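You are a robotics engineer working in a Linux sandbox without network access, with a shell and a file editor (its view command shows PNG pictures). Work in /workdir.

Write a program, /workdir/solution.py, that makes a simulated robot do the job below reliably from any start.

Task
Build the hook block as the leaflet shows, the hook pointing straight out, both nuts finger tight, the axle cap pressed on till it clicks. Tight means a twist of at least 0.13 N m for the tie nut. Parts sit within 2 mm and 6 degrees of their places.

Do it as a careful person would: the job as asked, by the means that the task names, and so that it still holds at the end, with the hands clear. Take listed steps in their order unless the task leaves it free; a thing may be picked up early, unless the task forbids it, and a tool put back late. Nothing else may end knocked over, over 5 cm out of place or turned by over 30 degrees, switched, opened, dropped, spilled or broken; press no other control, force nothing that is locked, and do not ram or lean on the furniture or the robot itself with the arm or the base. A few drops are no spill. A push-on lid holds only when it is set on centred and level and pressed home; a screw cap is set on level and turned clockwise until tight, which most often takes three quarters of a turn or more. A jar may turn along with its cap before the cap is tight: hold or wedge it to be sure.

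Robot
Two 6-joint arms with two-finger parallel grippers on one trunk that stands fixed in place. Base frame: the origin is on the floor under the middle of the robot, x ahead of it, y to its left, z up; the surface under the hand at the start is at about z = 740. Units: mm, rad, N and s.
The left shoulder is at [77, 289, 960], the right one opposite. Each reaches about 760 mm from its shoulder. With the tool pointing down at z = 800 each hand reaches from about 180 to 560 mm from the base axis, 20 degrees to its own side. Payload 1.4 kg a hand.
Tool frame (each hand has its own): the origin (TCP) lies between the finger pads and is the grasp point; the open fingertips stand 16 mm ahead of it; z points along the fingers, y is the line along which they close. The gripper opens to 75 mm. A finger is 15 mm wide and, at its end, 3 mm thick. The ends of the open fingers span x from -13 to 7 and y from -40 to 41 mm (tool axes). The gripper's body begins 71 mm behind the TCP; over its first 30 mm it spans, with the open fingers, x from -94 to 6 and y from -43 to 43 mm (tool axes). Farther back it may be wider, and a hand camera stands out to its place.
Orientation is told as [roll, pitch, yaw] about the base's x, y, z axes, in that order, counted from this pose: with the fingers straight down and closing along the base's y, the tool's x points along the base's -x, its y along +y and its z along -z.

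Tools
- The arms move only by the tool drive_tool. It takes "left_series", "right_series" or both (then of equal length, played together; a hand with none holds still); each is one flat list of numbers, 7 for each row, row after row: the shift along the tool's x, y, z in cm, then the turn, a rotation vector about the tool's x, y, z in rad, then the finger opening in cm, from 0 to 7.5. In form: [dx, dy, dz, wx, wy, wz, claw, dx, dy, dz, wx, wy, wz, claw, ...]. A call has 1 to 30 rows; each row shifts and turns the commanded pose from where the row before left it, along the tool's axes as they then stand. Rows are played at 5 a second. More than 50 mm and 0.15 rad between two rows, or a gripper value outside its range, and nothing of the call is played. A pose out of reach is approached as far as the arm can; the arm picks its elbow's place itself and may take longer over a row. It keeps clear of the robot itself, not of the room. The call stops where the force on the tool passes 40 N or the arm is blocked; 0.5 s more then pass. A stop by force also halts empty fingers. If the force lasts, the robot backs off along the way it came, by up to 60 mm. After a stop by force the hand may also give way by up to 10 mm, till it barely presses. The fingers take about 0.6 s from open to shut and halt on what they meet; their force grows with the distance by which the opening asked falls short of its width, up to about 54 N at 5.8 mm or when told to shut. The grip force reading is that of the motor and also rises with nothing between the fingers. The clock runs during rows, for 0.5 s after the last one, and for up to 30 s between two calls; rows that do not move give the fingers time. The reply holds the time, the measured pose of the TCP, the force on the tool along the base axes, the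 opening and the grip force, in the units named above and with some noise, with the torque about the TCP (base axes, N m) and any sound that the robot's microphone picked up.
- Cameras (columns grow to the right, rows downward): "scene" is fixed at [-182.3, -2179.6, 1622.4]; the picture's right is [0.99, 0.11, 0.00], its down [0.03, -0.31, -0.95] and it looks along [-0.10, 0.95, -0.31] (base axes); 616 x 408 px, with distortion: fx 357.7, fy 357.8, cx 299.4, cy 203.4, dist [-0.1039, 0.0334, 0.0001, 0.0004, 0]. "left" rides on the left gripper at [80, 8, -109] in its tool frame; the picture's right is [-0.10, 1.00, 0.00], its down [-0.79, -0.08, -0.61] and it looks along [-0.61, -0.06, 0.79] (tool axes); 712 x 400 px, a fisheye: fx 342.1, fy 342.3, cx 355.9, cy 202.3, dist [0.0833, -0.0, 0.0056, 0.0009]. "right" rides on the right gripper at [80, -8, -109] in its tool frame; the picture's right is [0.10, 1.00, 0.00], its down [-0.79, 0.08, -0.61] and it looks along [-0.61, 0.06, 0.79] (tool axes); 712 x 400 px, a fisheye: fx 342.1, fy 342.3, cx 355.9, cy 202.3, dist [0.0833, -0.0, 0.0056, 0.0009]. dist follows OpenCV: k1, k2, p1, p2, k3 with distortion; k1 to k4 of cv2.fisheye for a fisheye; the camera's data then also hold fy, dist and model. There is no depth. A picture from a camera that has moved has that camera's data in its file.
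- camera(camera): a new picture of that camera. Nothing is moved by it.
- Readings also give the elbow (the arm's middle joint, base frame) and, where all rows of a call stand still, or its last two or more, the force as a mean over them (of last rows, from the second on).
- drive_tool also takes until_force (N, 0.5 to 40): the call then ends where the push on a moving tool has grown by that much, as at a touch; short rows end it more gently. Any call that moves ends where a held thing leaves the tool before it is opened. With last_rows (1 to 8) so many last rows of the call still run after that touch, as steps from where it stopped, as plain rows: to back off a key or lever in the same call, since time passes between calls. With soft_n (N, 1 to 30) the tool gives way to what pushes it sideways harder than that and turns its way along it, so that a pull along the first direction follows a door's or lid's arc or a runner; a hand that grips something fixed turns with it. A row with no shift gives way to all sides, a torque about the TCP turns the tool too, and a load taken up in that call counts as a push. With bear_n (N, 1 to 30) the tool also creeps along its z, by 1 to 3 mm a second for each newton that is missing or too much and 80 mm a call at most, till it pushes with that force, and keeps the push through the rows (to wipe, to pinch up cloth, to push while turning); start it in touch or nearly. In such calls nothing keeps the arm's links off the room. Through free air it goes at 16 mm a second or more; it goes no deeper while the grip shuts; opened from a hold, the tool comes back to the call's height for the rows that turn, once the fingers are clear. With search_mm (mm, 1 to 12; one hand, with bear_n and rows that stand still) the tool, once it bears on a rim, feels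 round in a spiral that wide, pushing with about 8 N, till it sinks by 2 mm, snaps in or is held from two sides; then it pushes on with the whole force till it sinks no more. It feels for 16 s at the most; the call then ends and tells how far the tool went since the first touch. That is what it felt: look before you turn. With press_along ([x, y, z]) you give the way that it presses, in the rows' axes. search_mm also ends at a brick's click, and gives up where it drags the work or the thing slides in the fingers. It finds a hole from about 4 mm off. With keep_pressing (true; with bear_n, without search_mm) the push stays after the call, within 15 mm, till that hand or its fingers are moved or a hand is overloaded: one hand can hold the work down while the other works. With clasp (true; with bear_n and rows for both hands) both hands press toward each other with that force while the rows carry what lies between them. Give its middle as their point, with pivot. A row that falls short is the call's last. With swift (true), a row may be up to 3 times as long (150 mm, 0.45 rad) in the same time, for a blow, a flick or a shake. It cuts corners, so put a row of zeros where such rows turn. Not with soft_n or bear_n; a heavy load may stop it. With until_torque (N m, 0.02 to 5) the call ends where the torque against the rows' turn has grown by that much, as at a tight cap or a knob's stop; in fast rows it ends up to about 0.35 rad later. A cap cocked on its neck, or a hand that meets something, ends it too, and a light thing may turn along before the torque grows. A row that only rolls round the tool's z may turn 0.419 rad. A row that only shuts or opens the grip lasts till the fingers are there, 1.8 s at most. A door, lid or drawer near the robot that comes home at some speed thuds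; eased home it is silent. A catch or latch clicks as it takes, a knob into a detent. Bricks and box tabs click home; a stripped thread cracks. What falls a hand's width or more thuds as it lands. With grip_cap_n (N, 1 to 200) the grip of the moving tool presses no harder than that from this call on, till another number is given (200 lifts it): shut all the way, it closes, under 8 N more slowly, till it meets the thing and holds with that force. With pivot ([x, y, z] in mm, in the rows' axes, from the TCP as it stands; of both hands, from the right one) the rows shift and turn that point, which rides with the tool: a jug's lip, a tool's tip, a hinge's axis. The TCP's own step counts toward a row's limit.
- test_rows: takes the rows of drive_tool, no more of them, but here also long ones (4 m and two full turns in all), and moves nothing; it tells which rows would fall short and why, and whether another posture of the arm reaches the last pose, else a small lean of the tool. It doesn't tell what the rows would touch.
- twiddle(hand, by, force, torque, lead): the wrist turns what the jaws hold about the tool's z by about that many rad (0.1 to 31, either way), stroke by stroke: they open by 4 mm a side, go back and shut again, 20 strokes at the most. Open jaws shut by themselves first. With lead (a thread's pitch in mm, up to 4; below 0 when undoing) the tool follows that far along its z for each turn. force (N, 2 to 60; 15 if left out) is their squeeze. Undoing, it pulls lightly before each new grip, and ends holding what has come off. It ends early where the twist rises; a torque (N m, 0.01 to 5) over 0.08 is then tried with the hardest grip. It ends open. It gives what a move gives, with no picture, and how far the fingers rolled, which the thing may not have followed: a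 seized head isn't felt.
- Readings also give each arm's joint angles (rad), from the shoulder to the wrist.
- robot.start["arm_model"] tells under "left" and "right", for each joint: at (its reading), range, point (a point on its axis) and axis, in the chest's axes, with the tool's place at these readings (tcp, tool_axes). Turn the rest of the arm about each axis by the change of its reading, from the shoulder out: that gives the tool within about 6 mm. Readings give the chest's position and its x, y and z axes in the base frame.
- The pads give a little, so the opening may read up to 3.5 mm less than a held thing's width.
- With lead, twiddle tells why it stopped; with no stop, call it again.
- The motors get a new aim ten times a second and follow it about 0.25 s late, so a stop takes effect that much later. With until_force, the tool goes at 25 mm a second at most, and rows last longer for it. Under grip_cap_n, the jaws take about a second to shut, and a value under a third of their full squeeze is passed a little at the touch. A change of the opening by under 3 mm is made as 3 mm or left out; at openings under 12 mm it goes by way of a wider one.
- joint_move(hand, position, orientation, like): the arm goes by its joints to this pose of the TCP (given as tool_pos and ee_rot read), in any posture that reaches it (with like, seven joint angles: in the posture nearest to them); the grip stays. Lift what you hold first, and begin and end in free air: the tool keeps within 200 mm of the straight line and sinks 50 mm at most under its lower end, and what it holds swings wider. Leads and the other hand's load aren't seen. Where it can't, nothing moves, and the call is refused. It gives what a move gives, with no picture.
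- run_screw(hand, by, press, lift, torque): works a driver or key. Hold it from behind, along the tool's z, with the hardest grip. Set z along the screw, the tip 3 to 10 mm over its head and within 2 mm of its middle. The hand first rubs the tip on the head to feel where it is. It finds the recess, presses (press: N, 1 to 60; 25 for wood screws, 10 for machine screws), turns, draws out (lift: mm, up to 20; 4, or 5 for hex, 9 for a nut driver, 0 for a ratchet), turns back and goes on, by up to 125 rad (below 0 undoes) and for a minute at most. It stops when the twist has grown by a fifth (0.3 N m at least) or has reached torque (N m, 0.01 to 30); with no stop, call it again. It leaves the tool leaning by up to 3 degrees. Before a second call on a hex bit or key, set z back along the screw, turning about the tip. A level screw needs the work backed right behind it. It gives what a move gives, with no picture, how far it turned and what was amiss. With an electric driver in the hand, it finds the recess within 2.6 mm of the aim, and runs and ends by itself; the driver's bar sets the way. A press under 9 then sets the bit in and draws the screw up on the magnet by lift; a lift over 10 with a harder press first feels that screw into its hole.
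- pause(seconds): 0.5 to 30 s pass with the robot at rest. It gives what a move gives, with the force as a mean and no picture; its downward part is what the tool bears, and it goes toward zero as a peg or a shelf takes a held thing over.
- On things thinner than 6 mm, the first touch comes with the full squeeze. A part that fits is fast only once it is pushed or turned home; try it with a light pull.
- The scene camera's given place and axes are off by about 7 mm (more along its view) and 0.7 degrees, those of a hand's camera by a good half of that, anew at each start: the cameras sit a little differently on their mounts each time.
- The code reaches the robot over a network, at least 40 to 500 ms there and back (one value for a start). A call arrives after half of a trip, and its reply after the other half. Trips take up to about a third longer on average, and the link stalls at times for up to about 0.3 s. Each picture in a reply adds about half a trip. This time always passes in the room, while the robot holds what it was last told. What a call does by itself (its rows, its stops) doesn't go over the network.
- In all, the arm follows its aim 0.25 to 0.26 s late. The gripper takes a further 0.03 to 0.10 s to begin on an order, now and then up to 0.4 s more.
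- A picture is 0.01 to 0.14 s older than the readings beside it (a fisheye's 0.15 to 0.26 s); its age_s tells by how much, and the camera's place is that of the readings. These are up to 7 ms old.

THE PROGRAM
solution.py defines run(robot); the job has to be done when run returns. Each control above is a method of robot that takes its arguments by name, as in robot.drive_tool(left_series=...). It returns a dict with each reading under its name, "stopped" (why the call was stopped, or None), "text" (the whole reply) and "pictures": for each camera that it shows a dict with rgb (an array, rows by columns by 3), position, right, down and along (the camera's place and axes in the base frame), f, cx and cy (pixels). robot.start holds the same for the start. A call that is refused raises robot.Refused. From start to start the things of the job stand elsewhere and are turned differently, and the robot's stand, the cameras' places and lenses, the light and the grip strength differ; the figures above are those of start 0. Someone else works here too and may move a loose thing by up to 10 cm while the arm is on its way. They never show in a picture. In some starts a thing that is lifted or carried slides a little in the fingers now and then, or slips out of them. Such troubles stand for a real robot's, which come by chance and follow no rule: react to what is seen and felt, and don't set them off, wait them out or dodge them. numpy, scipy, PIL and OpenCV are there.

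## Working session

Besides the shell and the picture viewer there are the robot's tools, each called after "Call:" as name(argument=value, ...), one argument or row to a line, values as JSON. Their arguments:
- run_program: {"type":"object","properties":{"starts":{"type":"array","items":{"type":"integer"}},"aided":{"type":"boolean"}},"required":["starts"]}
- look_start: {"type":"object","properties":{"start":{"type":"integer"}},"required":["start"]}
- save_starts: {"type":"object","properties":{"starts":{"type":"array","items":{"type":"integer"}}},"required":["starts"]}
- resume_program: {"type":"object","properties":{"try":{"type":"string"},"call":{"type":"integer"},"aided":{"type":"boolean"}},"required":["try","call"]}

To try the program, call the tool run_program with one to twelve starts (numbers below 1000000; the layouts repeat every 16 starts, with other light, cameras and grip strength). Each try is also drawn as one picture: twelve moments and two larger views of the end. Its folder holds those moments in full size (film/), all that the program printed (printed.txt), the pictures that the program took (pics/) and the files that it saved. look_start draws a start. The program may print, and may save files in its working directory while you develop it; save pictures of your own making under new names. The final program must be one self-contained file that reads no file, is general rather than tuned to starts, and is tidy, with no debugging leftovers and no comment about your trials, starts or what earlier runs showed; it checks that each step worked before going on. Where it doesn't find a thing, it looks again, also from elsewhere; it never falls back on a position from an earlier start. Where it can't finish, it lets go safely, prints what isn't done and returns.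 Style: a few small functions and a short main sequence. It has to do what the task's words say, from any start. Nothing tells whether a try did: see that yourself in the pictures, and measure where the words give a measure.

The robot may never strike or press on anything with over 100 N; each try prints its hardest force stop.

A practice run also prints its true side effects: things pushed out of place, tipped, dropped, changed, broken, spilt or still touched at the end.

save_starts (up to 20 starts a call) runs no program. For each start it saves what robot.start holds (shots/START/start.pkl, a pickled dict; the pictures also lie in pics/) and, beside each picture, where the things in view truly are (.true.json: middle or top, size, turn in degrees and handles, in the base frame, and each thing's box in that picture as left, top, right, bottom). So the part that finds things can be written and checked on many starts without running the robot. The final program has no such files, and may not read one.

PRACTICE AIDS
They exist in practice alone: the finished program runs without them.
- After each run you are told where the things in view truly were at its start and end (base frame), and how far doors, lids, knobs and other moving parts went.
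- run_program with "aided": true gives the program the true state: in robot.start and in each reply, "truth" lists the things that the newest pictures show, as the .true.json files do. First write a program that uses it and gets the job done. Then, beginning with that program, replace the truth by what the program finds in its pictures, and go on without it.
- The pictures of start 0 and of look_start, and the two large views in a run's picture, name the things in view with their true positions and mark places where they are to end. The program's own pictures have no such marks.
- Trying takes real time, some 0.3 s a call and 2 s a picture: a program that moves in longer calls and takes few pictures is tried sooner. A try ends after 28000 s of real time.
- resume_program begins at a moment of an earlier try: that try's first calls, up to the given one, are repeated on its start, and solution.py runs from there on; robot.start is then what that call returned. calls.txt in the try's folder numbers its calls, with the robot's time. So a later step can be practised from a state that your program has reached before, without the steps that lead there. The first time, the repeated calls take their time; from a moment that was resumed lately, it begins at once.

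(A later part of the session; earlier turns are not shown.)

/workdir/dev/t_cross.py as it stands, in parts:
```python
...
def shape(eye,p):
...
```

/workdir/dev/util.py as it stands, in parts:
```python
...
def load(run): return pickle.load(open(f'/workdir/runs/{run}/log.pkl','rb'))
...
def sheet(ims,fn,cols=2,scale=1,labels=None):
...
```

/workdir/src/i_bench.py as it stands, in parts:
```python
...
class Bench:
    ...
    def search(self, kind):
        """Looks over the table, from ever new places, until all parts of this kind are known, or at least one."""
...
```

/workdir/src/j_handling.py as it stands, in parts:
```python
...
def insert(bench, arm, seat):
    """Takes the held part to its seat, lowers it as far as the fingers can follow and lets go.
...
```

Call:
run_program(
  starts=[104,105,106,107,108,109,110,111,112,113,114,115],
  aided=false,
)

```text
start 104: the program ran to its end; ended at 1470 s after 726 calls; force stops 1, the hardest at 40 N; side effects: none; picture: runs/045_start104/film.png
truly, at the start (base frame, mm): sheave washer middle [290.0, 183.0, 741.0], turned 15.0 degrees; sheave bush middle [734.0, 141.0, 748.0], turned 32.0 degrees; rope sheave middle [447.0, 253.0, 748.0], turned 98.0 degrees; sheave washer middle [443.0, 176.0, 741.0], turned 179.0 degrees; sheave bush middle [293.0, -5.0, 748.0], turned -176.0 degrees; rope sheave middle [336.0, 298.0, 748.0], turned 0.0 degrees; sheave washer middle [606.0, 181.0, 741.0], turned -118.0 degrees; spacer tube middle [331.0, 131.0, 761.0], turned 30.0 degrees; spacer tube middle [622.0, -21.0, 761.0], turned -142.0 degrees; crosshead with hook middle [333.0, -199.0, 760.0], turned 103.0 degrees; drilled cheek middle [553.0, -411.0, 760.0], turned -109.0 degrees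; tie nut middle [322.0, -48.0, 746.0], turned 89.0 degrees; tie nut middle [376.0, -48.0, 746.0], turned -15.0 degrees; axle cap middle [499.0, -245.0, 746.0], turned -84.0 degrees; studded cheek middle [465.0, -79.0, 786.0], turned -90.0 degrees; long washer rest middle [550.0, 190.0, 748.0], turned -90.0 degrees
truly, at the end (base frame, mm): rope sheave middle [465.0, -54.0, 786.0], turned 52.0 degrees; rope sheave middle [465.0, -55.0, 767.0], turned 135.0 degrees; sheave washer middle [465.0, -55.0, 795.0], turned -151.0 degrees; spacer tube middle [465.0, -109.0, 777.0], turned 16.0 degrees; spacer tube middle [465.0, -1.0, 777.0], turned 175.0 degrees; crosshead with hook middle [462.0, -187.0, 777.0], turned -91.0 degrees; drilled cheek middle [465.0, -79.0, 802.0], turned -90.0 degrees; tie nut middle [465.0, -109.0, 812.0], turned -106.0 degrees; tie nut middle [465.0, -1.0, 812.0], turned -47.0 degrees; axle cap middle [465.0, -55.0, 813.0], turned -101.0 degrees; hook rest middle [450.0, -340.0, 748.0], turned -90.0 degrees; cheek rest middle [553.0, -411.0, 748.0], turned -109.0 degrees
The hook block is built.

start 105: the program ran to its end; ended at 1422 s after 715 calls; force stops 0; side effects: none; picture: runs/045_start105/film.png
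truly, at the start (base frame, mm): sheave washer middle [411.0, 282.0, 741.0], turned 149.0 degrees; sheave bush middle [498.0, 0.0, 748.0], turned 170.0 degrees; rope sheave middle [414.0, 117.0, 748.0], turned -3.0 degrees; sheave washer middle [308.0, -30.0, 741.0], turned -65.0 degrees; sheave bush middle [528.0, -130.0, 748.0], turned 126.0 degrees; rope sheave middle [353.0, 233.0, 748.0], turned -94.0 degrees; sheave washer middle [318.0, 300.0, 741.0], turned 141.0 degrees; spacer tube middle [404.0, 2.0, 761.0], turned 121.0 degrees; spacer tube middle [290.0, -156.0, 761.0], turned -23.0 degrees; crosshead with hook middle [283.0, -555.0, 759.0], turned -104.0 degrees; drilled cheek middle [540.0, -405.0, 760.0], turned -90.0 degrees; tie nut middle [276.0, -310.0, 746.0], turned -35.0 degrees; tie nut middle [471.0, -319.0, 746.0], turned -124.0 degrees; axle cap middle [310.0, -102.0, 746.0], turned 162.0 degrees; studded cheek middle [415.0, -129.0, 786.0], turned -90.0 degrees; hook rest middle [400.0, -390.0, 748.0], turned -90.0 degrees
truly, at the end (base frame, mm): rope sheave middle [416.0, -105.0, 767.0], turned -2.0 degrees; rope sheave middle [415.0, -105.0, 786.0], turned 70.0 degrees; sheave washer middle [415.0, -105.0, 795.0], turned 22.0 degrees; spacer tube middle [415.0, -158.0, 777.0], turned 75.0 degrees; spacer tube middle [415.0, -51.0, 777.0], turned 22.0 degrees; crosshead with hook middle [414.0, -238.0, 777.0], turned -90.0 degrees; drilled cheek middle [415.0, -128.0, 802.0], turned -90.0 degrees; tie nut middle [415.0, -51.0, 812.0], turned -165.0 degrees; tie nut middle [415.0, -159.0, 812.0], turned -106.0 degrees; axle cap middle [415.0, -105.0, 813.0], turned 178.0 degrees; hook rest middle [400.0, -390.0, 748.0], turned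 -90.0 degrees; cheek rest middle [540.0, -405.0, 748.0], turned -90.0 degrees; studded cheek middle [415.0, -129.0, 786.0], turned -90.0 degrees
The hook block is built.

start 106: the program ran to its end; ended at 1298 s after 653 calls; force stops 0; side effects: none; picture: runs/045_start106/film.png
truly, at the start (base frame, mm): sheave washer middle [279.0, 228.0, 741.0], turned 1.0 degrees; sheave bush middle [497.0, -32.0, 748.0], turned 50.0 degrees; rope sheave middle [325.0, 189.0, 748.0], turned -102.0 degrees; sheave washer middle [289.0, -66.0, 741.0], turned -151.0 degrees; sheave bush middle [267.0, 281.0, 748.0], turned 117.0 degrees; rope sheave middle [567.0, 207.0, 748.0], turned 46.0 degrees; sheave washer middle [532.0, 207.0, 757.0], turned -47.0 degrees; spacer tube middle [231.0, -127.0, 761.0], turned 173.0 degrees; spacer tube middle [480.0, 35.0, 761.0], turned -86.0 degrees; crosshead with hook middle [307.0, -362.0, 777.0], turned 103.0 degrees; drilled cheek middle [444.0, -374.0, 760.0], turned -81.0 degrees; tie nut middle [460.0, -205.0, 746.0], turned -150.0 degrees; tie nut middle [224.0, -201.0, 746.0], turned 154.0 degrees; axle cap middle [277.0, -141.0, 746.0], turned 7.0 degrees; studded cheek middle [365.0, -79.0, 786.0], turned -90.0 degrees; hook rest middle [326.0, -352.0, 748.0], turned -100.0 degrees
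truly, at the end (base frame, mm): rope sheave middle [365.0, -55.0, 767.0], turned 31.0 degrees; sheave washer middle [364.0, -55.0, 795.0], turned 60.0 degrees; rope sheave middle [365.0, -54.0, 786.0], turned 14.0 degrees; spacer tube middle [365.0, -1.0, 777.0], turned -157.0 degrees; spacer tube middle [365.0, -109.0, 777.0], turned -90.0 degrees; crosshead with hook middle [364.0, -188.0, 777.0], turned -90.0 degrees; drilled cheek middle [365.0, -79.0, 802.0], turned -90.0 degrees; tie nut middle [365.0, -109.0, 812.0], turned -166.0 degrees; tie nut middle [364.0, -1.0, 812.0], turned 74.0 degrees; axle cap middle [365.0, -55.0, 813.0], turned 26.0 degrees; hook rest middle [326.0, -352.0, 748.0], turned -100.0 degrees; cheek rest middle [444.0, -374.0, 748.0], turned -81.0 degrees; long washer rest middle [450.0, 190.0, 748.0], turned -90.0 degrees
The hook block is built.

start 107: the program ran to its end; ended at 1522 s after 702 calls; force stops 0; side effects: none; picture: runs/045_start107/film.png
truly, at the start (base frame, mm): sheave washer middle [273.0, 17.0, 741.0], turned -90.0 degrees; sheave bush middle [271.0, -37.0, 748.0], turned 175.0 degrees; rope sheave middle [329.0, 57.0, 748.0], turned -69.0 degrees; sheave washer middle [374.0, 24.0, 750.0], turned -68.0 degrees; sheave bush middle [444.0, 262.0, 748.0], turned 116.0 degrees; rope sheave middle [280.0, 190.0, 748.0], turned -160.0 degrees; sheave washer middle [554.0, -73.0, 741.0], turned -57.0 degrees; spacer tube middle [647.0, 55.0, 761.0], turned -26.0 degrees; spacer tube middle [516.0, -252.0, 761.0], turned -65.0 degrees; crosshead with hook middle [275.0, -137.0, 759.0], turned 105.0 degrees; drilled cheek middle [535.0, -404.0, 760.0], turned -73.0 degrees; tie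 nut middle [325.0, -415.0, 746.0], turned 135.0 degrees; tie nut middle [243.0, -429.0, 746.0], turned 151.0 degrees; axle cap middle [298.0, -309.0, 746.0], turned 161.0 degrees; studded cheek middle [415.0, -129.0, 786.0], turned -90.0 degrees; hook rest middle [400.0, -390.0, 748.0], turned -90.0 degrees
truly, at the end (base frame, mm): sheave washer middle [414.0, -105.0, 795.0], turned 150.0 degrees; rope sheave middle [415.0, -105.0, 767.0], turned -119.0 degrees; rope sheave middle [415.0, -105.0, 786.0], turned -40.0 degrees; spacer tube middle [414.0, -52.0, 777.0], turned -85.0 degrees; spacer tube middle [414.0, -159.0, 777.0], turned 115.0 degrees; crosshead with hook middle [414.0, -239.0, 777.0], turned -90.0 degrees; drilled cheek middle [415.0, -129.0, 802.0], turned -90.0 degrees; tie nut middle [415.0, -159.0, 812.0], turned 133.0 degrees; tie nut middle [414.0, -51.0, 812.0], turned 134.0 degrees; axle cap middle [415.0, -105.0, 813.0], turned -126.0 degrees; hook rest middle [400.0, -390.0, 748.0], turned -90.0 degrees; cheek rest middle [535.0, -404.0, 748.0], turned -73.0 degrees; studded cheek middle [415.0, -129.0, 786.0], turned -90.0 degrees
The hook block is built.

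start 108: the program ran to its end; ended at 1327 s after 652 calls; force stops 0; side effects: none; picture: runs/045_start108/film.png
truly, at the start (base frame, mm): sheave washer middle [557.0, 95.0, 741.0], turned 170.0 degrees; sheave bush middle [289.0, -121.0, 748.0], turned -60.0 degrees; rope sheave middle [334.0, 153.0, 748.0], turned -140.0 degrees; sheave washer middle [485.0, -47.0, 746.0], turned -134.0 degrees; sheave bush middle [238.0, 293.0, 748.0], turned 102.0 degrees; rope sheave middle [342.0, 306.0, 748.0], turned -71.0 degrees; sheave washer middle [348.0, 55.0, 741.0], turned 166.0 degrees; spacer tube middle [262.0, -334.0, 761.0], turned -162.0 degrees; spacer tube middle [510.0, -104.0, 761.0], turned -149.0 degrees; crosshead with hook middle [402.0, -380.0, 764.0], turned -7.0 degrees; drilled cheek middle [559.0, -399.0, 760.0], turned -101.0 degrees; tie nut middle [263.0, -466.0, 746.0], turned -9.0 degrees; tie nut middle [279.0, -208.0, 746.0], turned 30.0 degrees; axle cap middle [616.0, -248.0, 746.0], turned -73.0 degrees; hook rest middle [400.0, -340.0, 748.0], turned -90.0 degrees; studded cheek middle [415.0, -79.0, 786.0], turned -90.0 degrees
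truly, at the end (base frame, mm): sheave washer middle [415.0, -55.0, 795.0], turned 137.0 degrees; rope sheave middle [415.0, -55.0, 767.0], turned 36.0 degrees; rope sheave middle [415.0, -55.0, 786.0], turned 80.0 degrees; spacer tube middle [415.0, -1.0, 777.0], turned 167.0 degrees; spacer tube middle [415.0, -109.0, 777.0], turned -165.0 degrees; crosshead with hook middle [413.0, -188.0, 777.0], turned -90.0 degrees; drilled cheek middle [415.0, -79.0, 802.0], turned -90.0 degrees; tie nut middle [415.0, -109.0, 812.0], turned -105.0 degrees; tie nut middle [415.0, -1.0, 812.0], turned -104.0 degrees; axle cap middle [415.0, -55.0, 813.0], turned 1.0 degrees; hook rest middle [401.0, -340.0, 748.0], turned -89.0 degrees; cheek rest middle [559.0, -399.0, 748.0], turned -101.0 degrees; long washer rest middle [500.0, 190.0, 748.0], turned -90.0 degrees
The hook block is built.

start 109: the program ran to its end; ended at 1818 s after 922 calls; force stops 0; side effects: none; picture: runs/045_start109/film.png
truly, at the start (base frame, mm): sheave washer middle [553.0, 406.0, 741.0], turned 179.0 degrees; sheave bush middle [498.0, 373.0, 748.0], turned -154.0 degrees; rope sheave middle [393.0, 155.0, 748.0], turned -91.0 degrees; sheave washer middle [368.0, 158.0, 757.0], turned -130.0 degrees; sheave bush middle [419.0, 390.0, 748.0], turned 128.0 degrees; rope sheave middle [322.0, 333.0, 748.0], turned 57.0 degrees; sheave washer middle [584.0, -154.0, 741.0], turned 121.0 degrees; spacer tube middle [565.0, 53.0, 761.0], turned 105.0 degrees; spacer tube middle [358.0, 14.0, 761.0], turned 157.0 degrees; crosshead with hook middle [412.0, -426.0, 759.0], turned 98.0 degrees; drilled cheek middle [590.0, -336.0, 760.0], turned -74.0 degrees;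 tie nut middle [335.0, -465.0, 746.0], turned -70.0 degrees; tie nut middle [294.0, -47.0, 746.0], turned -77.0 degrees; axle cap middle [310.0, -152.0, 746.0], turned 104.0 degrees; studded cheek middle [465.0, -29.0, 786.0], turned -90.0 degrees; hook rest middle [450.0, -290.0, 748.0], turned -90.0 degrees
truly, at the end (base frame, mm): rope sheave middle [466.0, -5.0, 767.0], turned -136.0 degrees; rope sheave middle [465.0, -5.0, 786.0], turned -142.0 degrees; spacer tube middle [465.0, 49.0, 777.0], turned 60.0 degrees; spacer tube middle [465.0, -59.0, 777.0], turned 144.0 degrees; crosshead with hook middle [464.0, -138.0, 777.0], turned -90.0 degrees; drilled cheek middle [465.0, -28.0, 802.0], turned -90.0 degrees; tie nut middle [465.0, -59.0, 812.0], turned 79.0 degrees; tie nut middle [465.0, 49.0, 812.0], turned 15.0 degrees; axle cap middle [465.0, -5.0, 813.0], turned 132.0 degrees; hook rest middle [450.0, -290.0, 748.0], turned -90.0 degrees; cheek rest middle [590.0, -336.0, 748.0], turned -74.0 degrees
The hook block is built.

start 110: the program ran to its end; ended at 1646 s after 833 calls; force stops 0; side effects: none; picture: runs/045_start110/film.png
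truly, at the start (base frame, mm): sheave washer middle [365.0, 242.0, 757.0], turned 72.0 degrees; sheave bush middle [636.0, 106.0, 748.0], turned 165.0 degrees; rope sheave middle [598.0, -117.0, 748.0], turned -85.0 degrees; sheave washer middle [635.0, -23.0, 741.0], turned -88.0 degrees; sheave bush middle [363.0, -42.0, 748.0], turned 155.0 degrees; rope sheave middle [371.0, 257.0, 748.0], turned -60.0 degrees; sheave washer middle [452.0, 233.0, 741.0], turned -173.0 degrees; spacer tube middle [305.0, -377.0, 761.0], turned -120.0 degrees; spacer tube middle [289.0, -181.0, 761.0], turned 97.0 degrees; crosshead with hook middle [402.0, -256.0, 759.0], turned 166.0 degrees; drilled cheek middle [590.0, -310.0, 760.0], turned -95.0 degrees; tie nut middle [417.0, -430.0, 746.0], turned -41.0 degrees; tie nut middle [319.0, -89.0, 746.0], turned -112.0 degrees; axle cap middle [367.0, -129.0, 746.0], turned 100.0 degrees; studded cheek middle [465.0, -79.0, 786.0], turned -90.0 degrees; hook rest middle [450.0, -340.0, 748.0], turned -90.0 degrees
truly, at the end (base frame, mm): sheave bush middle [465.0, -54.0, 786.0], turned 165.0 degrees; rope sheave middle [465.0, -54.0, 786.0], turned -76.0 degrees; sheave washer middle [465.0, -54.0, 795.0], turned -166.0 degrees; rope sheave middle [465.0, -54.0, 767.0], turned 103.0 degrees; sheave washer middle [465.0, -55.0, 776.0], turned 134.0 degrees; spacer tube middle [465.0, -109.0, 777.0], turned -151.0 degrees; spacer tube middle [465.0, 0.0, 777.0], turned 65.0 degrees; crosshead with hook middle [463.0, -187.0, 777.0], turned -90.0 degrees; drilled cheek middle [465.0, -79.0, 802.0], turned -90.0 degrees; tie nut middle [465.0, -109.0, 812.0], turned 134.0 degrees; tie nut middle [465.0, -1.0, 812.0], turned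 -166.0 degrees; axle cap middle [465.0, -55.0, 813.0], turned -80.0 degrees; hook rest middle [450.0, -340.0, 748.0], turned -90.0 degrees
The hook block is built.

start 111: the program ran to its end; ended at 1221 s after 644 calls; force stops 0; side effects: none; picture: runs/045_start111/film.png
truly, at the start (base frame, mm): sheave washer middle [354.0, 241.0, 741.0], turned 121.0 degrees; sheave bush middle [489.0, -262.0, 748.0], turned 100.0 degrees; rope sheave middle [302.0, 7.0, 748.0], turned -68.0 degrees; sheave washer middle [503.0, -190.0, 741.0], turned 16.0 degrees; sheave bush middle [190.0, 78.0, 748.0], turned -47.0 degrees; rope sheave middle [593.0, 112.0, 748.0], turned -158.0 degrees; sheave washer middle [409.0, 165.0, 745.0], turned 8.0 degrees; spacer tube middle [460.0, -346.0, 761.0], turned -95.0 degrees; spacer tube middle [230.0, -141.0, 761.0], turned 13.0 degrees; crosshead with hook middle [287.0, -581.0, 759.0], turned -150.0 degrees; drilled cheek middle [430.0, -519.0, 760.0], turned -89.0 degrees; tie nut middle [214.0, -227.0, 746.0], turned 64.0 degrees; tie nut middle [410.0, -388.0, 746.0], turned -162.0 degrees; axle cap middle [218.0, -354.0, 746.0], turned 73.0 degrees; studded cheek middle [365.0, -179.0, 786.0], turned -90.0 degrees; long washer rest middle [437.0, 54.0, 748.0], turned -95.0 degrees
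truly, at the end (base frame, mm): sheave washer middle [365.0, -155.0, 795.0], turned 122.0 degrees; rope sheave middle [365.0, -155.0, 767.0], turned 47.0 degrees; rope sheave middle [364.0, -155.0, 786.0], turned 158.0 degrees; spacer tube middle [365.0, -209.0, 777.0], turned -80.0 degrees; spacer tube middle [365.0, -101.0, 777.0], turned 71.0 degrees; crosshead with hook middle [364.0, -288.0, 777.0], turned -90.0 degrees; drilled cheek middle [365.0, -179.0, 802.0], turned -90.0 degrees; tie nut middle [365.0, -101.0, 812.0], turned 16.0 degrees; tie nut middle [365.0, -209.0, 812.0], turned 75.0 degrees; axle cap middle [365.0, -155.0, 813.0], turned -167.0 degrees; hook rest middle [350.0, -440.0, 748.0], turned -90.0 degrees; cheek rest middle [430.0, -519.0, 748.0], turned -89.0 degrees; studded cheek middle [365.0, -179.0, 786.0], turned -90.0 degrees
The hook block is built.

start 112: the program ran to its end; ended at 1339 s after 678 calls; force stops 0; side effects: none; picture: runs/045_start112/film.png
truly, at the start (base frame, mm): sheave washer middle [367.0, 284.0, 741.0], turned -46.0 degrees; sheave bush middle [322.0, 18.0, 748.0], turned -3.0 degrees; rope sheave middle [382.0, 99.0, 748.0], turned -84.0 degrees; sheave washer middle [284.0, 250.0, 757.0], turned -105.0 degrees; sheave bush middle [534.0, 301.0, 748.0], turned 163.0 degrees; rope sheave middle [266.0, 238.0, 748.0], turned 80.0 degrees; sheave washer middle [428.0, 65.0, 750.0], turned -133.0 degrees; spacer tube middle [233.0, 24.0, 761.0], turned -116.0 degrees; spacer tube middle [325.0, -241.0, 761.0], turned -165.0 degrees; crosshead with hook middle [547.0, -262.0, 759.0], turned -85.0 degrees; drilled cheek middle [531.0, -440.0, 760.0], turned -64.0 degrees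; tie nut middle [289.0, -305.0, 746.0], turned 132.0 degrees; tie nut middle [356.0, -558.0, 746.0], turned -174.0 degrees; axle cap middle [319.0, -137.0, 746.0], turned -132.0 degrees; studded cheek middle [415.0, -129.0, 786.0], turned -90.0 degrees; long washer rest middle [500.0, 140.0, 748.0], turned -90.0 degrees
truly, at the end (base frame, mm): sheave washer middle [415.0, -105.0, 795.0], turned -151.0 degrees; rope sheave middle [415.0, -105.0, 767.0], turned -130.0 degrees; rope sheave middle [415.0, -105.0, 786.0], turned -161.0 degrees; spacer tube middle [415.0, -51.0, 777.0], turned -131.0 degrees; spacer tube middle [415.0, -159.0, 777.0], turned -60.0 degrees; crosshead with hook middle [413.0, -238.0, 777.0], turned -91.0 degrees; drilled cheek middle [415.0, -129.0, 802.0], turned -90.0 degrees; tie nut middle [415.0, -51.0, 812.0], turned 13.0 degrees; tie nut middle [415.0, -159.0, 812.0], turned 74.0 degrees; axle cap middle [415.0, -105.0, 813.0], turned -117.0 degrees; hook rest middle [400.0, -390.0, 748.0], turned -90.0 degrees; cheek rest middle [531.0, -440.0, 748.0], turned -64.0 degrees; studded cheek middle [415.0, -129.0, 786.0], turned -90.0 degrees
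The hook block is built.

start 113: the program ran to its end; ended at 1836 s after 837 calls; force stops 0; side effects: none; picture: runs/045_start113/film.png
truly, at the start (base frame, mm): sheave washer middle [255.0, 136.0, 741.0], turned -10.0 degrees; sheave bush middle [194.0, 50.0, 748.0], turned -8.0 degrees; rope sheave middle [553.0, 241.0, 748.0], turned 135.0 degrees; sheave washer middle [518.0, 375.0, 741.0], turned 115.0 degrees; sheave bush middle [499.0, 91.0, 748.0], turned -110.0 degrees; rope sheave middle [318.0, 276.0, 748.0], turned -62.0 degrees; sheave washer middle [420.0, 139.0, 753.0], turned 96.0 degrees; spacer tube middle [363.0, -197.0, 761.0], turned -89.0 degrees; spacer tube middle [471.0, 13.0, 761.0], turned 59.0 degrees; crosshead with hook middle [272.0, -302.0, 777.0], turned -66.0 degrees; drilled cheek middle [459.0, -293.0, 760.0], turned -109.0 degrees; tie nut middle [190.0, -401.0, 746.0], turned 155.0 degrees; tie nut middle [254.0, 82.0, 746.0], turned 3.0 degrees; axle cap middle [445.0, -130.0, 746.0], turned -114.0 degrees; hook rest middle [261.0, -273.0, 748.0], turned -66.0 degrees; long washer rest middle [428.0, 239.0, 748.0], turned -84.0 degrees
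truly, at the end (base frame, mm): rope sheave middle [365.0, -5.0, 786.0], turned 72.0 degrees; rope sheave middle [365.0, -6.0, 767.0], turned 100.0 degrees; crosshead with hook middle [364.0, -138.0, 777.0], turned -89.0 degrees; drilled cheek middle [364.0, -29.0, 802.0], turned -90.0 degrees; tie nut middle [365.0, 49.0, 812.0], turned 74.0 degrees; tie nut middle [365.0, -59.0, 812.0], turned 14.0 degrees; axle cap middle [365.0, -5.0, 813.0], turned 8.0 degrees; hook rest middle [261.0, -273.0, 748.0], turned -66.0 degrees; long washer rest middle [428.0, 239.0, 748.0], turned -84.0 degrees; cheek rest middle [459.0, -293.0, 748.0], turned -109.0 degrees
The hook block is built.

start 114: the program ran to its end; ended at 1344 s after 724 calls; force stops 0; side effects: none; picture: runs/045_start114/film.png
truly, at the start (base frame, mm): sheave washer middle [397.0, 289.0, 741.0], turned -97.0 degrees; sheave bush middle [247.0, 158.0, 748.0], turned 153.0 degrees; rope sheave middle [294.0, 43.0, 748.0], turned -47.0 degrees; sheave washer middle [609.0, 194.0, 741.0], turned 177.0 degrees; sheave bush middle [333.0, -154.0, 748.0], turned 177.0 degrees; rope sheave middle [338.0, 249.0, 748.0], turned 159.0 degrees; sheave washer middle [547.0, -22.0, 741.0], turned -25.0 degrees; spacer tube middle [281.0, -105.0, 761.0], turned 40.0 degrees; spacer tube middle [318.0, -57.0, 761.0], turned 155.0 degrees; crosshead with hook middle [544.0, -175.0, 759.0], turned -50.0 degrees; drilled cheek middle [546.0, -446.0, 760.0], turned -71.0 degrees; tie nut middle [248.0, -345.0, 746.0], turned -163.0 degrees; tie nut middle [290.0, -287.0, 746.0], turned -96.0 degrees; axle cap middle [316.0, -213.0, 746.0], turned -38.0 degrees; studded cheek middle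 [415.0, -129.0, 786.0], turned -90.0 degrees; long washer rest middle [568.0, 98.0, 748.0], turned -88.0 degrees
truly, at the end (base frame, mm): rope sheave middle [415.0, -105.0, 767.0], turned -85.0 degrees; sheave washer middle [415.0, -105.0, 795.0], turned 132.0 degrees; rope sheave middle [415.0, -105.0, 786.0], turned -50.0 degrees; spacer tube middle [414.0, -51.0, 777.0], turned 55.0 degrees; spacer tube middle [415.0, -159.0, 777.0], turned 176.0 degrees; crosshead with hook middle [414.0, -238.0, 777.0], turned -90.0 degrees; drilled cheek middle [415.0, -129.0, 802.0], turned -90.0 degrees; tie nut middle [415.0, -51.0, 812.0], turned 135.0 degrees; tie nut middle [415.0, -159.0, 812.0], turned -165.0 degrees; axle cap middle [415.0, -105.0, 813.0], turned -20.0 degrees; hook rest middle [400.0, -390.0, 748.0], turned -90.0 degrees; cheek rest middle [546.0, -446.0, 748.0], turned -71.0 degrees
The hook block is built.

start 115: the program ran to its end; ended at 1595 s after 795 calls; force stops 0; side effects: none; picture: runs/045_start115/film.png
truly, at the start (base frame, mm): sheave washer middle [375.0, 250.0, 741.0], turned 113.0 degrees; sheave bush middle [413.0, -143.0, 748.0], turned 0.0 degrees; rope sheave middle [444.0, 117.0, 748.0], turned 72.0 degrees; sheave washer middle [432.0, 229.0, 741.0], turned 125.0 degrees; sheave bush middle [402.0, -24.0, 748.0], turned -58.0 degrees; rope sheave middle [470.0, 366.0, 748.0], turned -122.0 degrees; sheave washer middle [499.0, 129.0, 750.0], turned -2.0 degrees; crosshead with hook middle [398.0, -485.0, 759.0], turned 82.0 degrees; drilled cheek middle [634.0, -401.0, 760.0], turned -105.0 degrees; tie nut middle [597.0, -228.0, 746.0], turned -108.0 degrees; tie nut middle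 [418.0, -207.0, 746.0], turned 70.0 degrees; axle cap middle [415.0, -354.0, 746.0], turned -51.0 degrees; studded cheek middle [515.0, -79.0, 786.0], turned -90.0 degrees; hook rest middle [500.0, -340.0, 748.0], turned -90.0 degrees; long washer rest middle [600.0, 190.0, 748.0], turned -90.0 degrees; cheek rest middle [634.0, -401.0, 748.0], turned -105.0 degrees
truly, at the end (base frame, mm): sheave washer middle [515.0, -55.0, 795.0], turned 7.0 degrees; rope sheave middle [515.0, -54.0, 767.0], turned 54.0 degrees; rope sheave middle [515.0, -55.0, 786.0], turned -135.0 degrees; spacer tube middle [515.0, -108.0, 777.0], turned 6.0 degrees; spacer tube middle [515.0, -1.0, 777.0], turned -67.0 degrees; crosshead with hook middle [513.0, -188.0, 777.0], turned -91.0 degrees; drilled cheek middle [515.0, -79.0, 802.0], turned -90.0 degrees; tie nut middle [515.0, -1.0, 812.0], turned -107.0 degrees; tie nut middle [515.0, -109.0, 812.0], turned 75.0 degrees; axle cap middle [515.0, -55.0, 813.0], turned -51.0 degrees; hook rest middle [500.0, -340.0, 748.0], turned -90.0 degrees
The hook block is built.
```

```bash
cd /workdir; cp runs/045_start104/solution.py tmp/final_045.py; cmp solution.py tmp/final_045.py && echo same; ls runs/045_start104 runs/045_start104/film; ls runs/045_start104/pics | wc -l; head -5 runs/045_start104/calls.txt | cut -c1-300; tail -30 runs/045_start104/calls.txt | cut -c1-260
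```

```text
same
runs/045_start104:
calls.txt
film
film.png
pics
printed.txt
solution.py

runs/045_start104/film:
00_0s.png
01_45s.png
02_115s.png
03_151s.png
04_217s.png
05_321s.png
06_478s.png
07_682s.png
08_944s.png
09_1108s.png
10_1298s.png
11_1470s.png
356
1 3.8 s drive_tool
2 7.7 s drive_tool
3 7.8 s camera
4 11.9 s drive_tool
5 12.0 s camera
697 1414.1 s drive_tool
698 1415.5 s drive_tool
699 1415.6 s camera
700 1417.3 s drive_tool
701 1418.7 s drive_tool
702 1420.2 s drive_tool
703 1421.6 s drive_tool
704 1421.7 s camera
705 1428.7 s drive_tool
706 1430.3 s drive_tool
707 1430.4 s camera
708 1431.9 s drive_tool
709 1433.7 s drive_tool
710 1435.0 s drive_tool
711 1436.8 s drive_tool
712 1441.4 s drive_tool
713 1441.5 s camera
714 1444.8 s drive_tool
715 1444.9 s camera
716 1446.6 s drive_tool
717 1448.0 s drive_tool
718 1451.0 s drive_tool
719 1453.7 s drive_tool
720 1456.3 s drive_tool
721 1458.1 s drive_tool
722 1460.9 s drive_tool
723 1461.0 s camera
724 1463.4 s drive_tool
725 1465.4 s drive_tool
726 1469.8 s drive_tool
```

View /workdir/runs/045_start104/film.png

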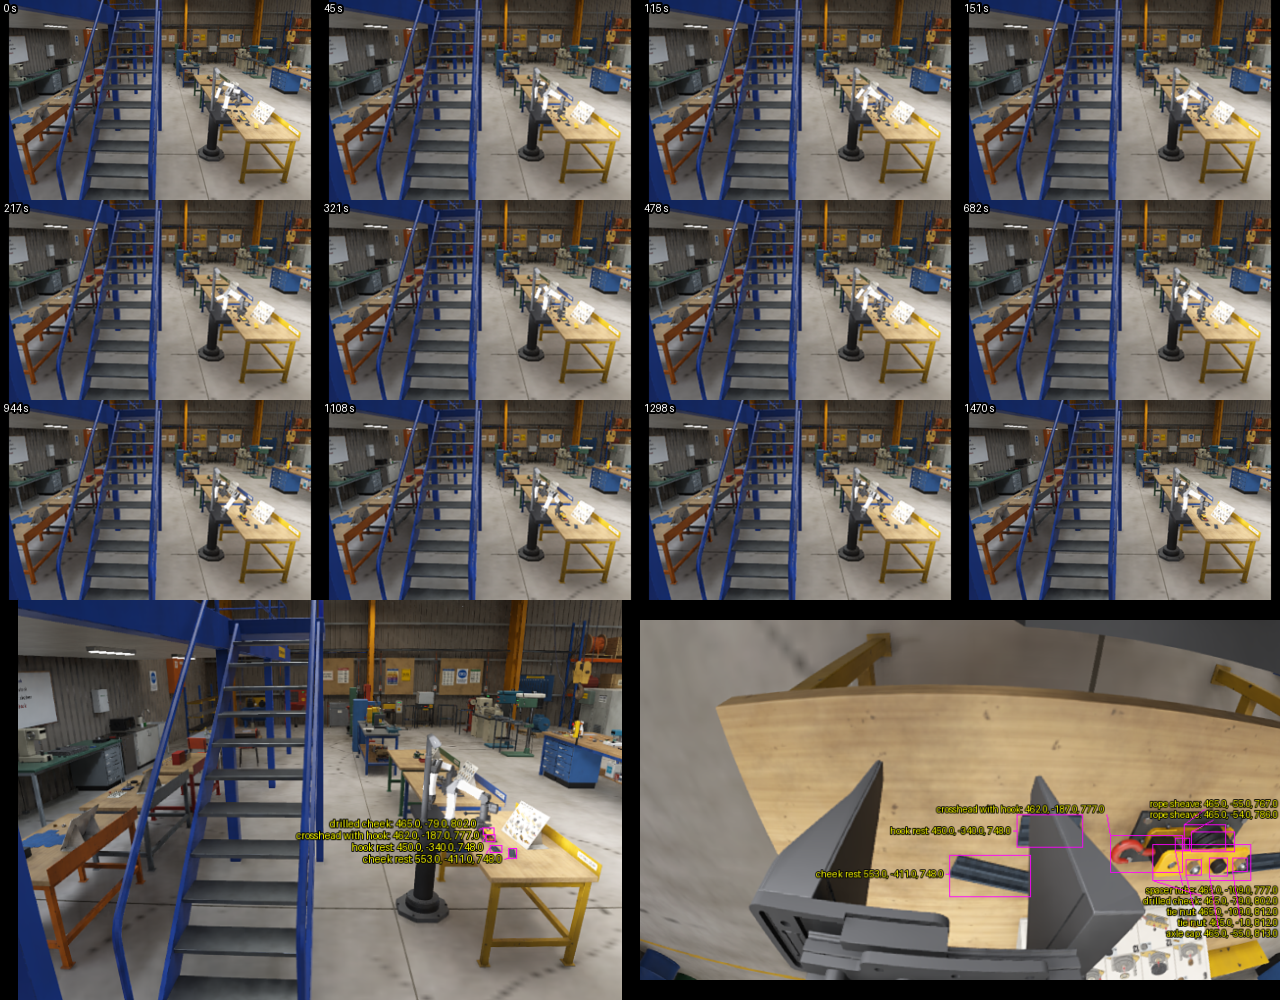

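```bash
cd /workdir; ls runs/045_start104/pics | head -12; cat runs/045_start104/pics/$(ls runs/045_start104/pics | grep json | sed -n 30p); echo; cat > dev/audit.py <<'E'
# audit.py NNN : from the saved pictures of clean runs: look-round tours and the checks of each axle step
import sys,glob,json,os,numpy as np,cv2
sys.path.insert(0,'/workdir/dev')
from util import sheet
JIG={0:(415,-129),1:(365,-29),2:(415,-129),3:(515,-79),8:(465,-79),9:(415,-129),10:(365,-79),11:(415,-129),12:(415,-79),13:(465,-29),14:(465,-79),15:(365,-179)}
def pics(r):
    out=[]
    for f in sorted(glob.glob(r+'/pics/*.json'),key=lambda f:int(os.path.basename(f).split('_')[0])):
        d=json.load(open(f)); d['file']=f[:-5]+'.png'; d['n']=int(os.path.basename(f).split('_')[0]); d['side']=os.path.basename(f).split('_')[1][:-5]; out.append(d)
    return out
if __name__=='__main__':
  for r in sorted(glob.glob(f'runs/{sys.argv[1]}_start*')):
    P=[d for d in pics(r) if d['side']!='scene' and d['n']>0]
    print(r,len(P),' '.join('%d%s'%(d['n'],d['side'][0]) for d in P[18:] if d['position'][2]>1000 and d['position'][2]>1035))
E
python3 dev/audit.py 045 | cut -c1-400
```

```text
000_left.json
000_left.png
000_right.json
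000_right.png
000_scene.json
000_scene.png
004_right.json
004_right.png
006_right.json
006_right.png
009_right.json
009_right.png
{"position": [376.0, 73.3, 885.7], "right": [0.6683, -0.7427, 0.0425], "down": [-0.3787, -0.2904, 0.8788], "along": [-0.6403, -0.6034, -0.4753], "f": 342.1, "cx": 355.9, "cy": 202.3, "fy": 342.3, "dist": [0.0833, -0.0, 0.0056, 0.0009], "model": "fisheye", "age_s": 0.205}
runs/045_start104 175 
runs/045_start105 170 
runs/045_start106 171 327l 329l 331l 337l
runs/045_start107 174 200r 202r 204r 211r
runs/045_start108 162 
runs/045_start109 221 
runs/045_start110 202 139l 141l 143l 150l
runs/045_start111 159 
runs/045_start112 169 
runs/045_start113 207 108l 110l 112l 114l 117l 119l 358l 360l 362l 367l 369l 393l 395l 397l 399l 404l
runs/045_start114 172 
runs/045_start115 189 
```

```bash
cd /workdir; cat > tmp/d6.py <<'E'
import sys; sys.path.insert(0,'/workdir/dev')
from audit import *
ims=[];lab=[]
for s,n in (106,327),(107,200),(110,139),(113,108),(113,358),(113,393):
    P=[d for d in pics(f'runs/045_start{s}') if d['n']<n][-5:]
    for d in P:
        ims.append(cv2.resize(cv2.imread(d['file'])[:300,156:556,::-1],(316,237))); lab.append('%d #%d %s z%d'%(s,d['n'],d['side'][0],d['position'][2]))
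sheet(ims,'tmp/a.png',5,labels=lab)
E
python3 tmp/d6.py
```

```text
(no output)
```

View /workdir/tmp/a.png

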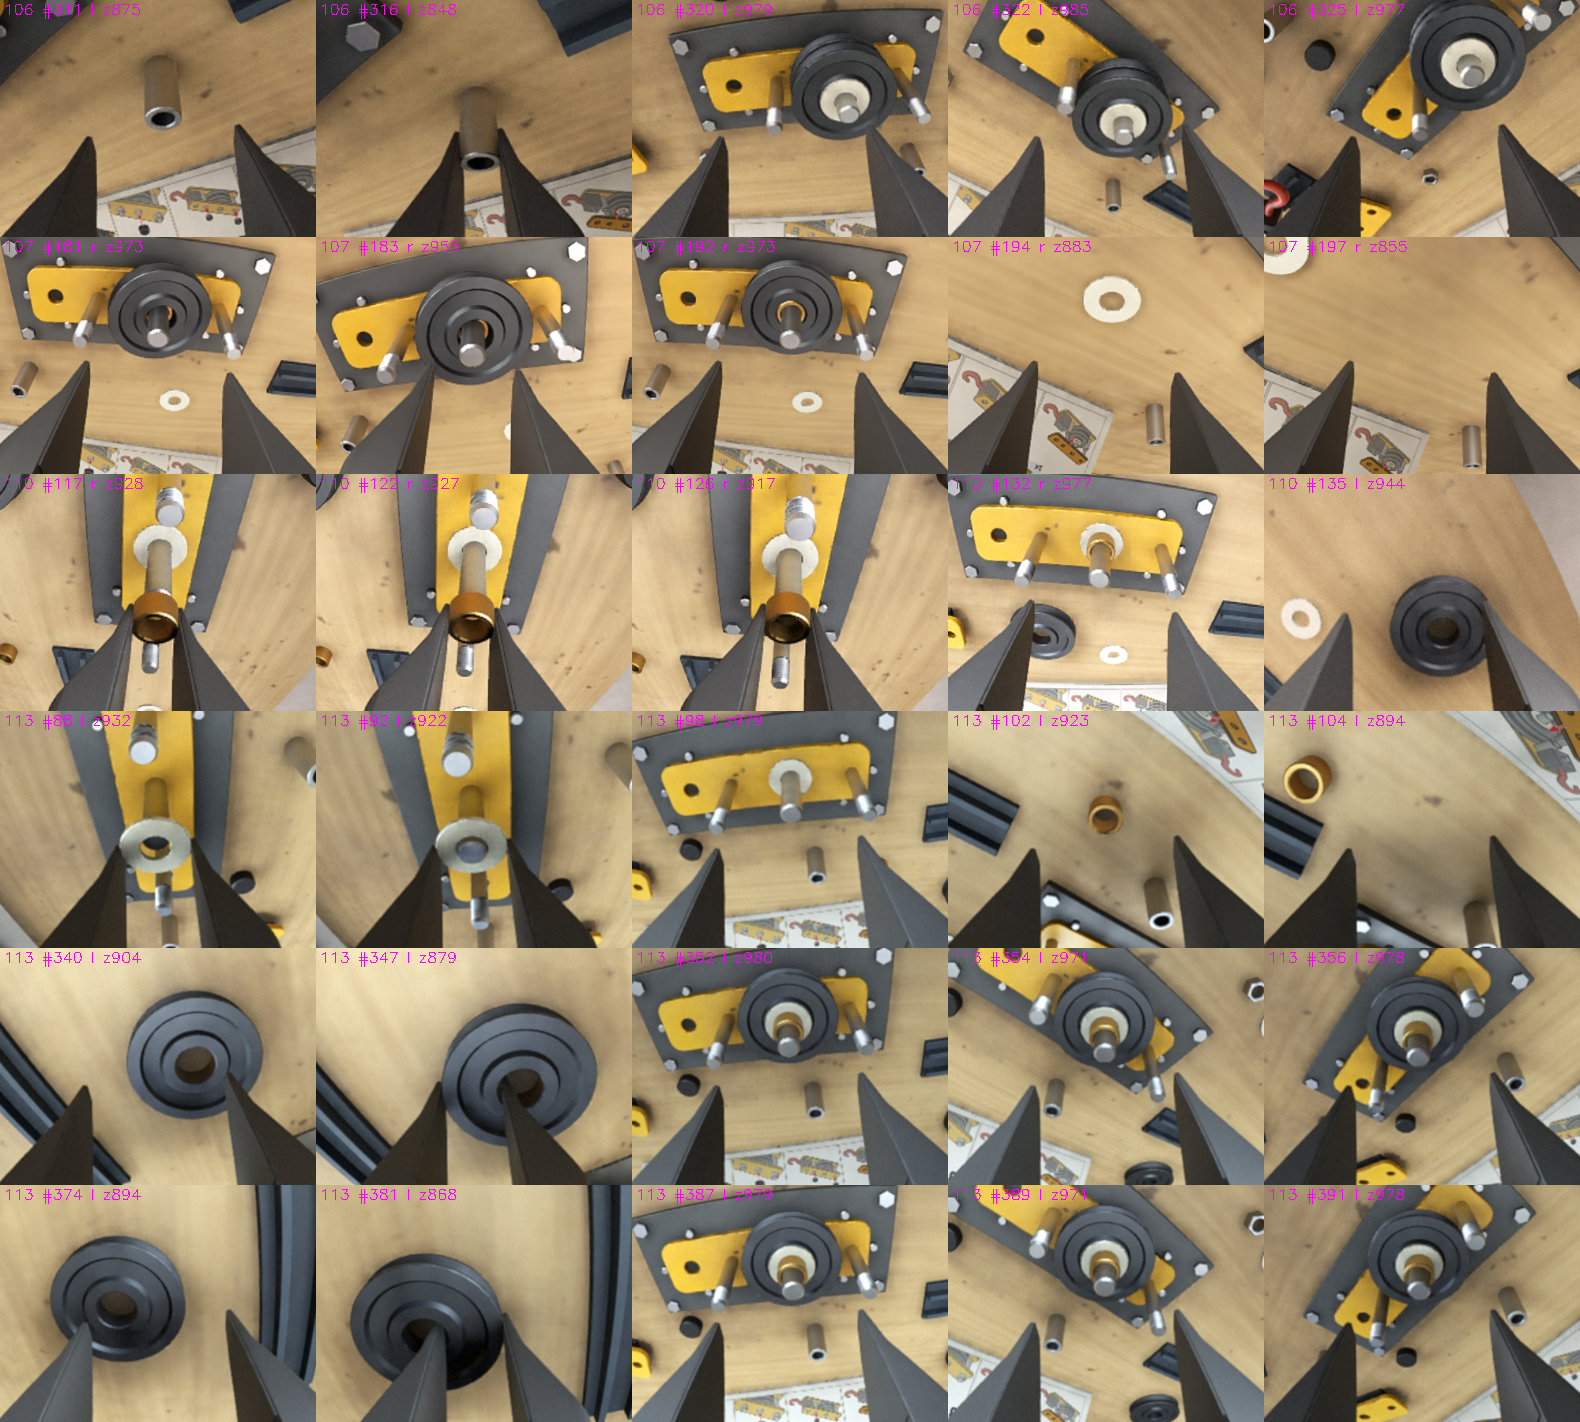

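```bash
cd /workdir
cat > dev/stack.py <<'E'
# stack.py NNN [first last]: crops of the axle from each check picture, one row per try
import sys; sys.path.insert(0,'/workdir/dev')
from audit import *
JIG.update({k:None for k in (4,5,6,7)})
rows=[]
R=sorted(glob.glob(f'runs/{sys.argv[1]}_start*'))
for r in R:
    s=int(r.split('start')[1]); j=JIG[s%16]
    if j is None:
        j=[t for t in json.load(open(glob.glob(f'shots/{s%16}/pics/*scene*.true.json')[0])) if False] if False else None
        import re
        L=[l for l in open('tmp/truth_all.txt') if 'studded cheek' in l][s%16]; j=eval(re.search(r'\[.*?\]',L)[0])[:2]
    at=np.array([j[0],j[1]+24,790.]); row=[]
    for d in pics(r):
        if d['side']=='scene' or d['n']<42: continue
        p=np.array(d['position'])
        if not(955<p[2]<1000 and abs(p[1]-at[1])<32 and d['right'][1]>.97 or 955<p[2]<1000 and abs(p[1]-at[1])<32 and d['right'][1]<-.97): continue
        v=np.array([d['right'],d['down'],d['along']])@(at-p); a=np.arctan2(np.hypot(*v[:2]),v[2])
        u=(np.array([d['cx'],d['cy']])+d['f']*v[:2]/np.hypot(*v[:2])*a*(1+.0833*a*a)).round().astype(int)
        im=cv2.copyMakeBorder(cv2.imread(d['file'])[...,::-1],80,80,80,80,0)[u[1]+20:u[1]+140,u[0]+20:u[0]+140]
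        if im.shape[:2]==(120,120): row.append(im.copy())
    row=(row+[np.zeros((120,120,3),'u1')]*13)[:13]
    cv2.putText(row[0],str(s),(2,14),0,.5,(255,0,255),1); rows.append(np.hstack(row))
cv2.imwrite('tmp/a.png',np.vstack(rows)[...,::-1])
E
python3 dev/stack.py 045
```

```text
(no output)
```

View /workdir/tmp/a.png

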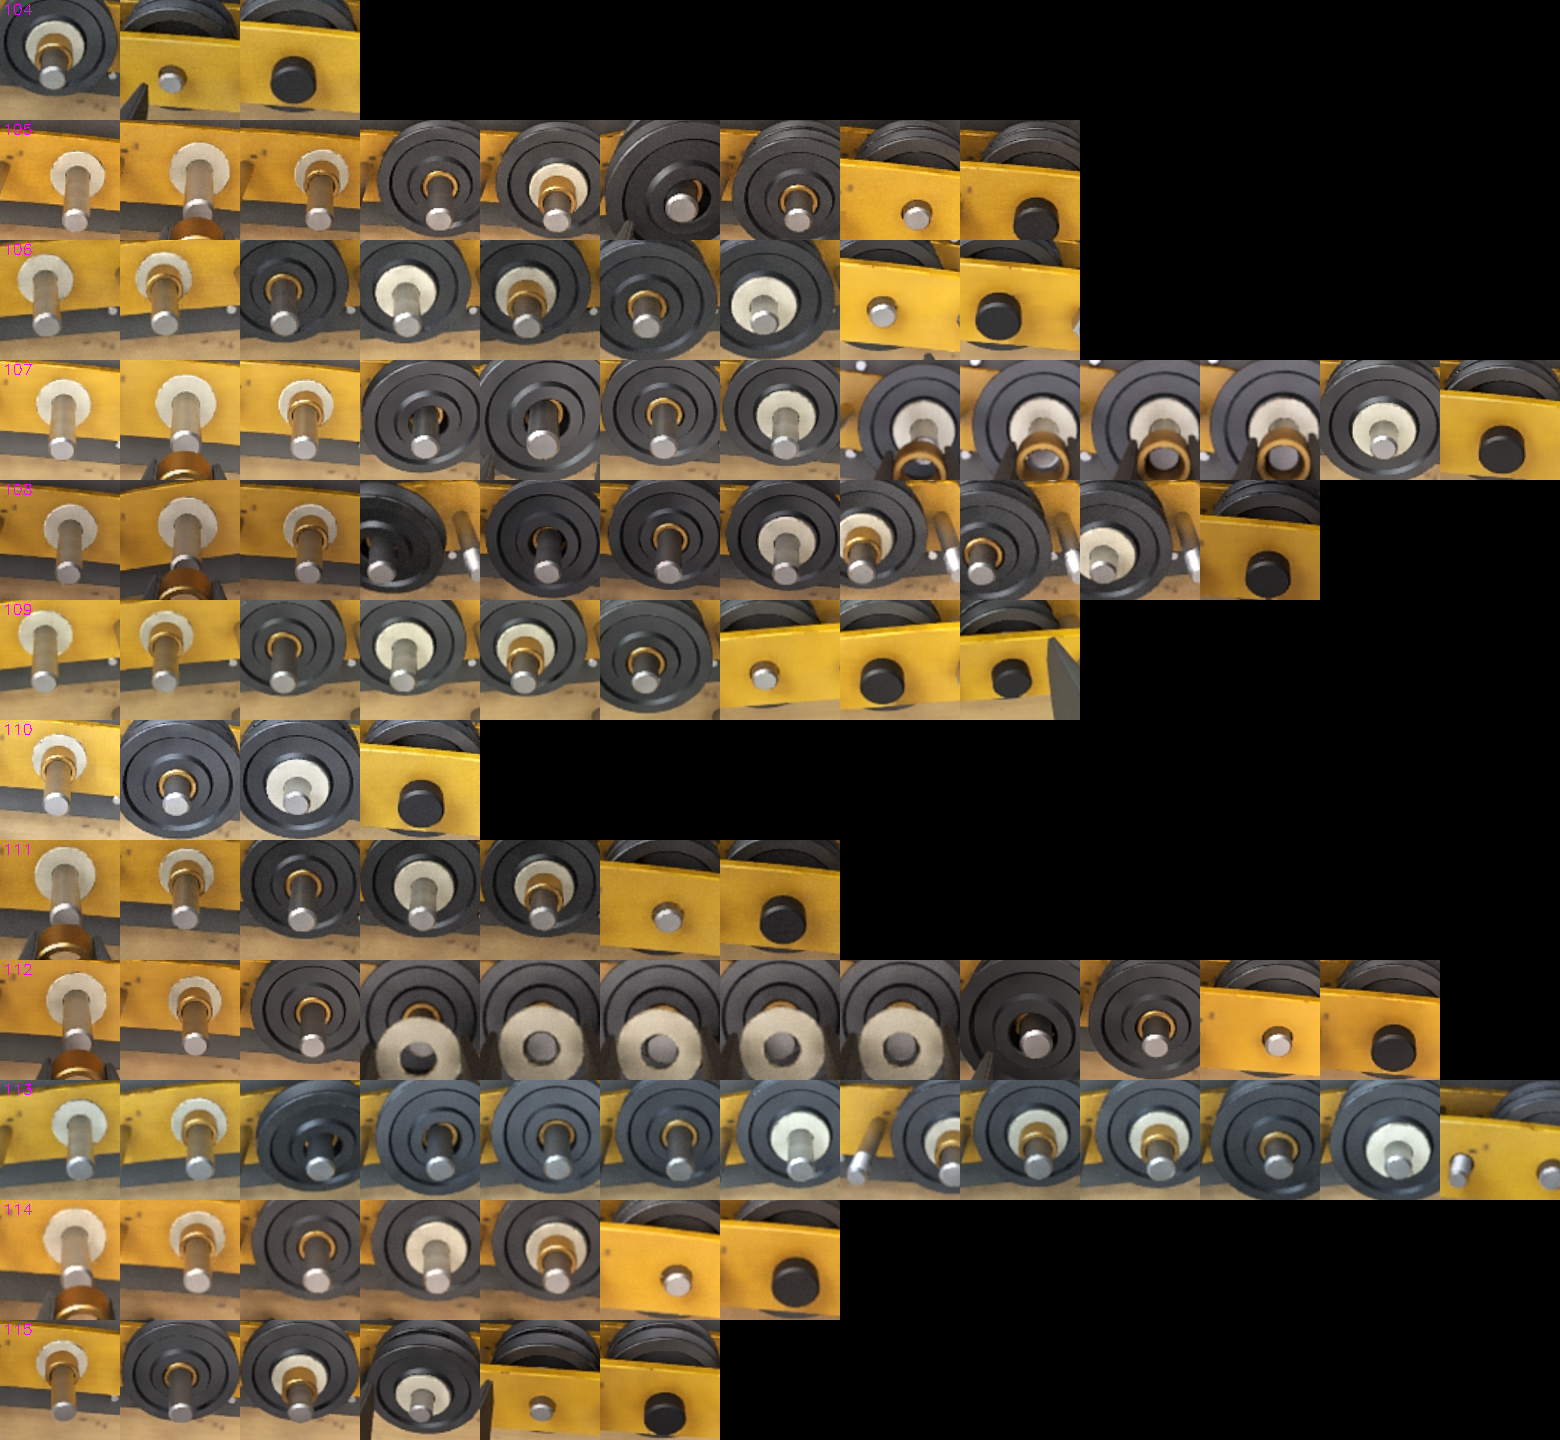

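```bash
cd /workdir; cat > tmp/d7.py <<'E'
import sys; sys.path.insert(0,'/workdir/dev')
from audit import *
ims=[];lab=[]
for s,a,b in (104,42,350),(109,250,520):
    j=JIG[s%16]
    P=[d for d in pics(f'runs/045_start{s}') if a<d['n']<b and 960<d['position'][2]<1010 and abs(d['position'][1]-j[1]-24)<90 and abs(d['right'][1])>.9][:10]
    for d in P:
        ims.append(cv2.resize(cv2.imread(d['file'])[:240,196:516,::-1],(312,234))); lab.append('%d #%d %s z%d'%(s,d['n'],d['side'][0],d['position'][2]))
    while len(ims)%5: ims.append(np.zeros((234,312,3),'u1')); lab.append('')
sheet(ims,'tmp/a.png',5,labels=lab)
E
python3 tmp/d7.py
```

```text
(no output)
```

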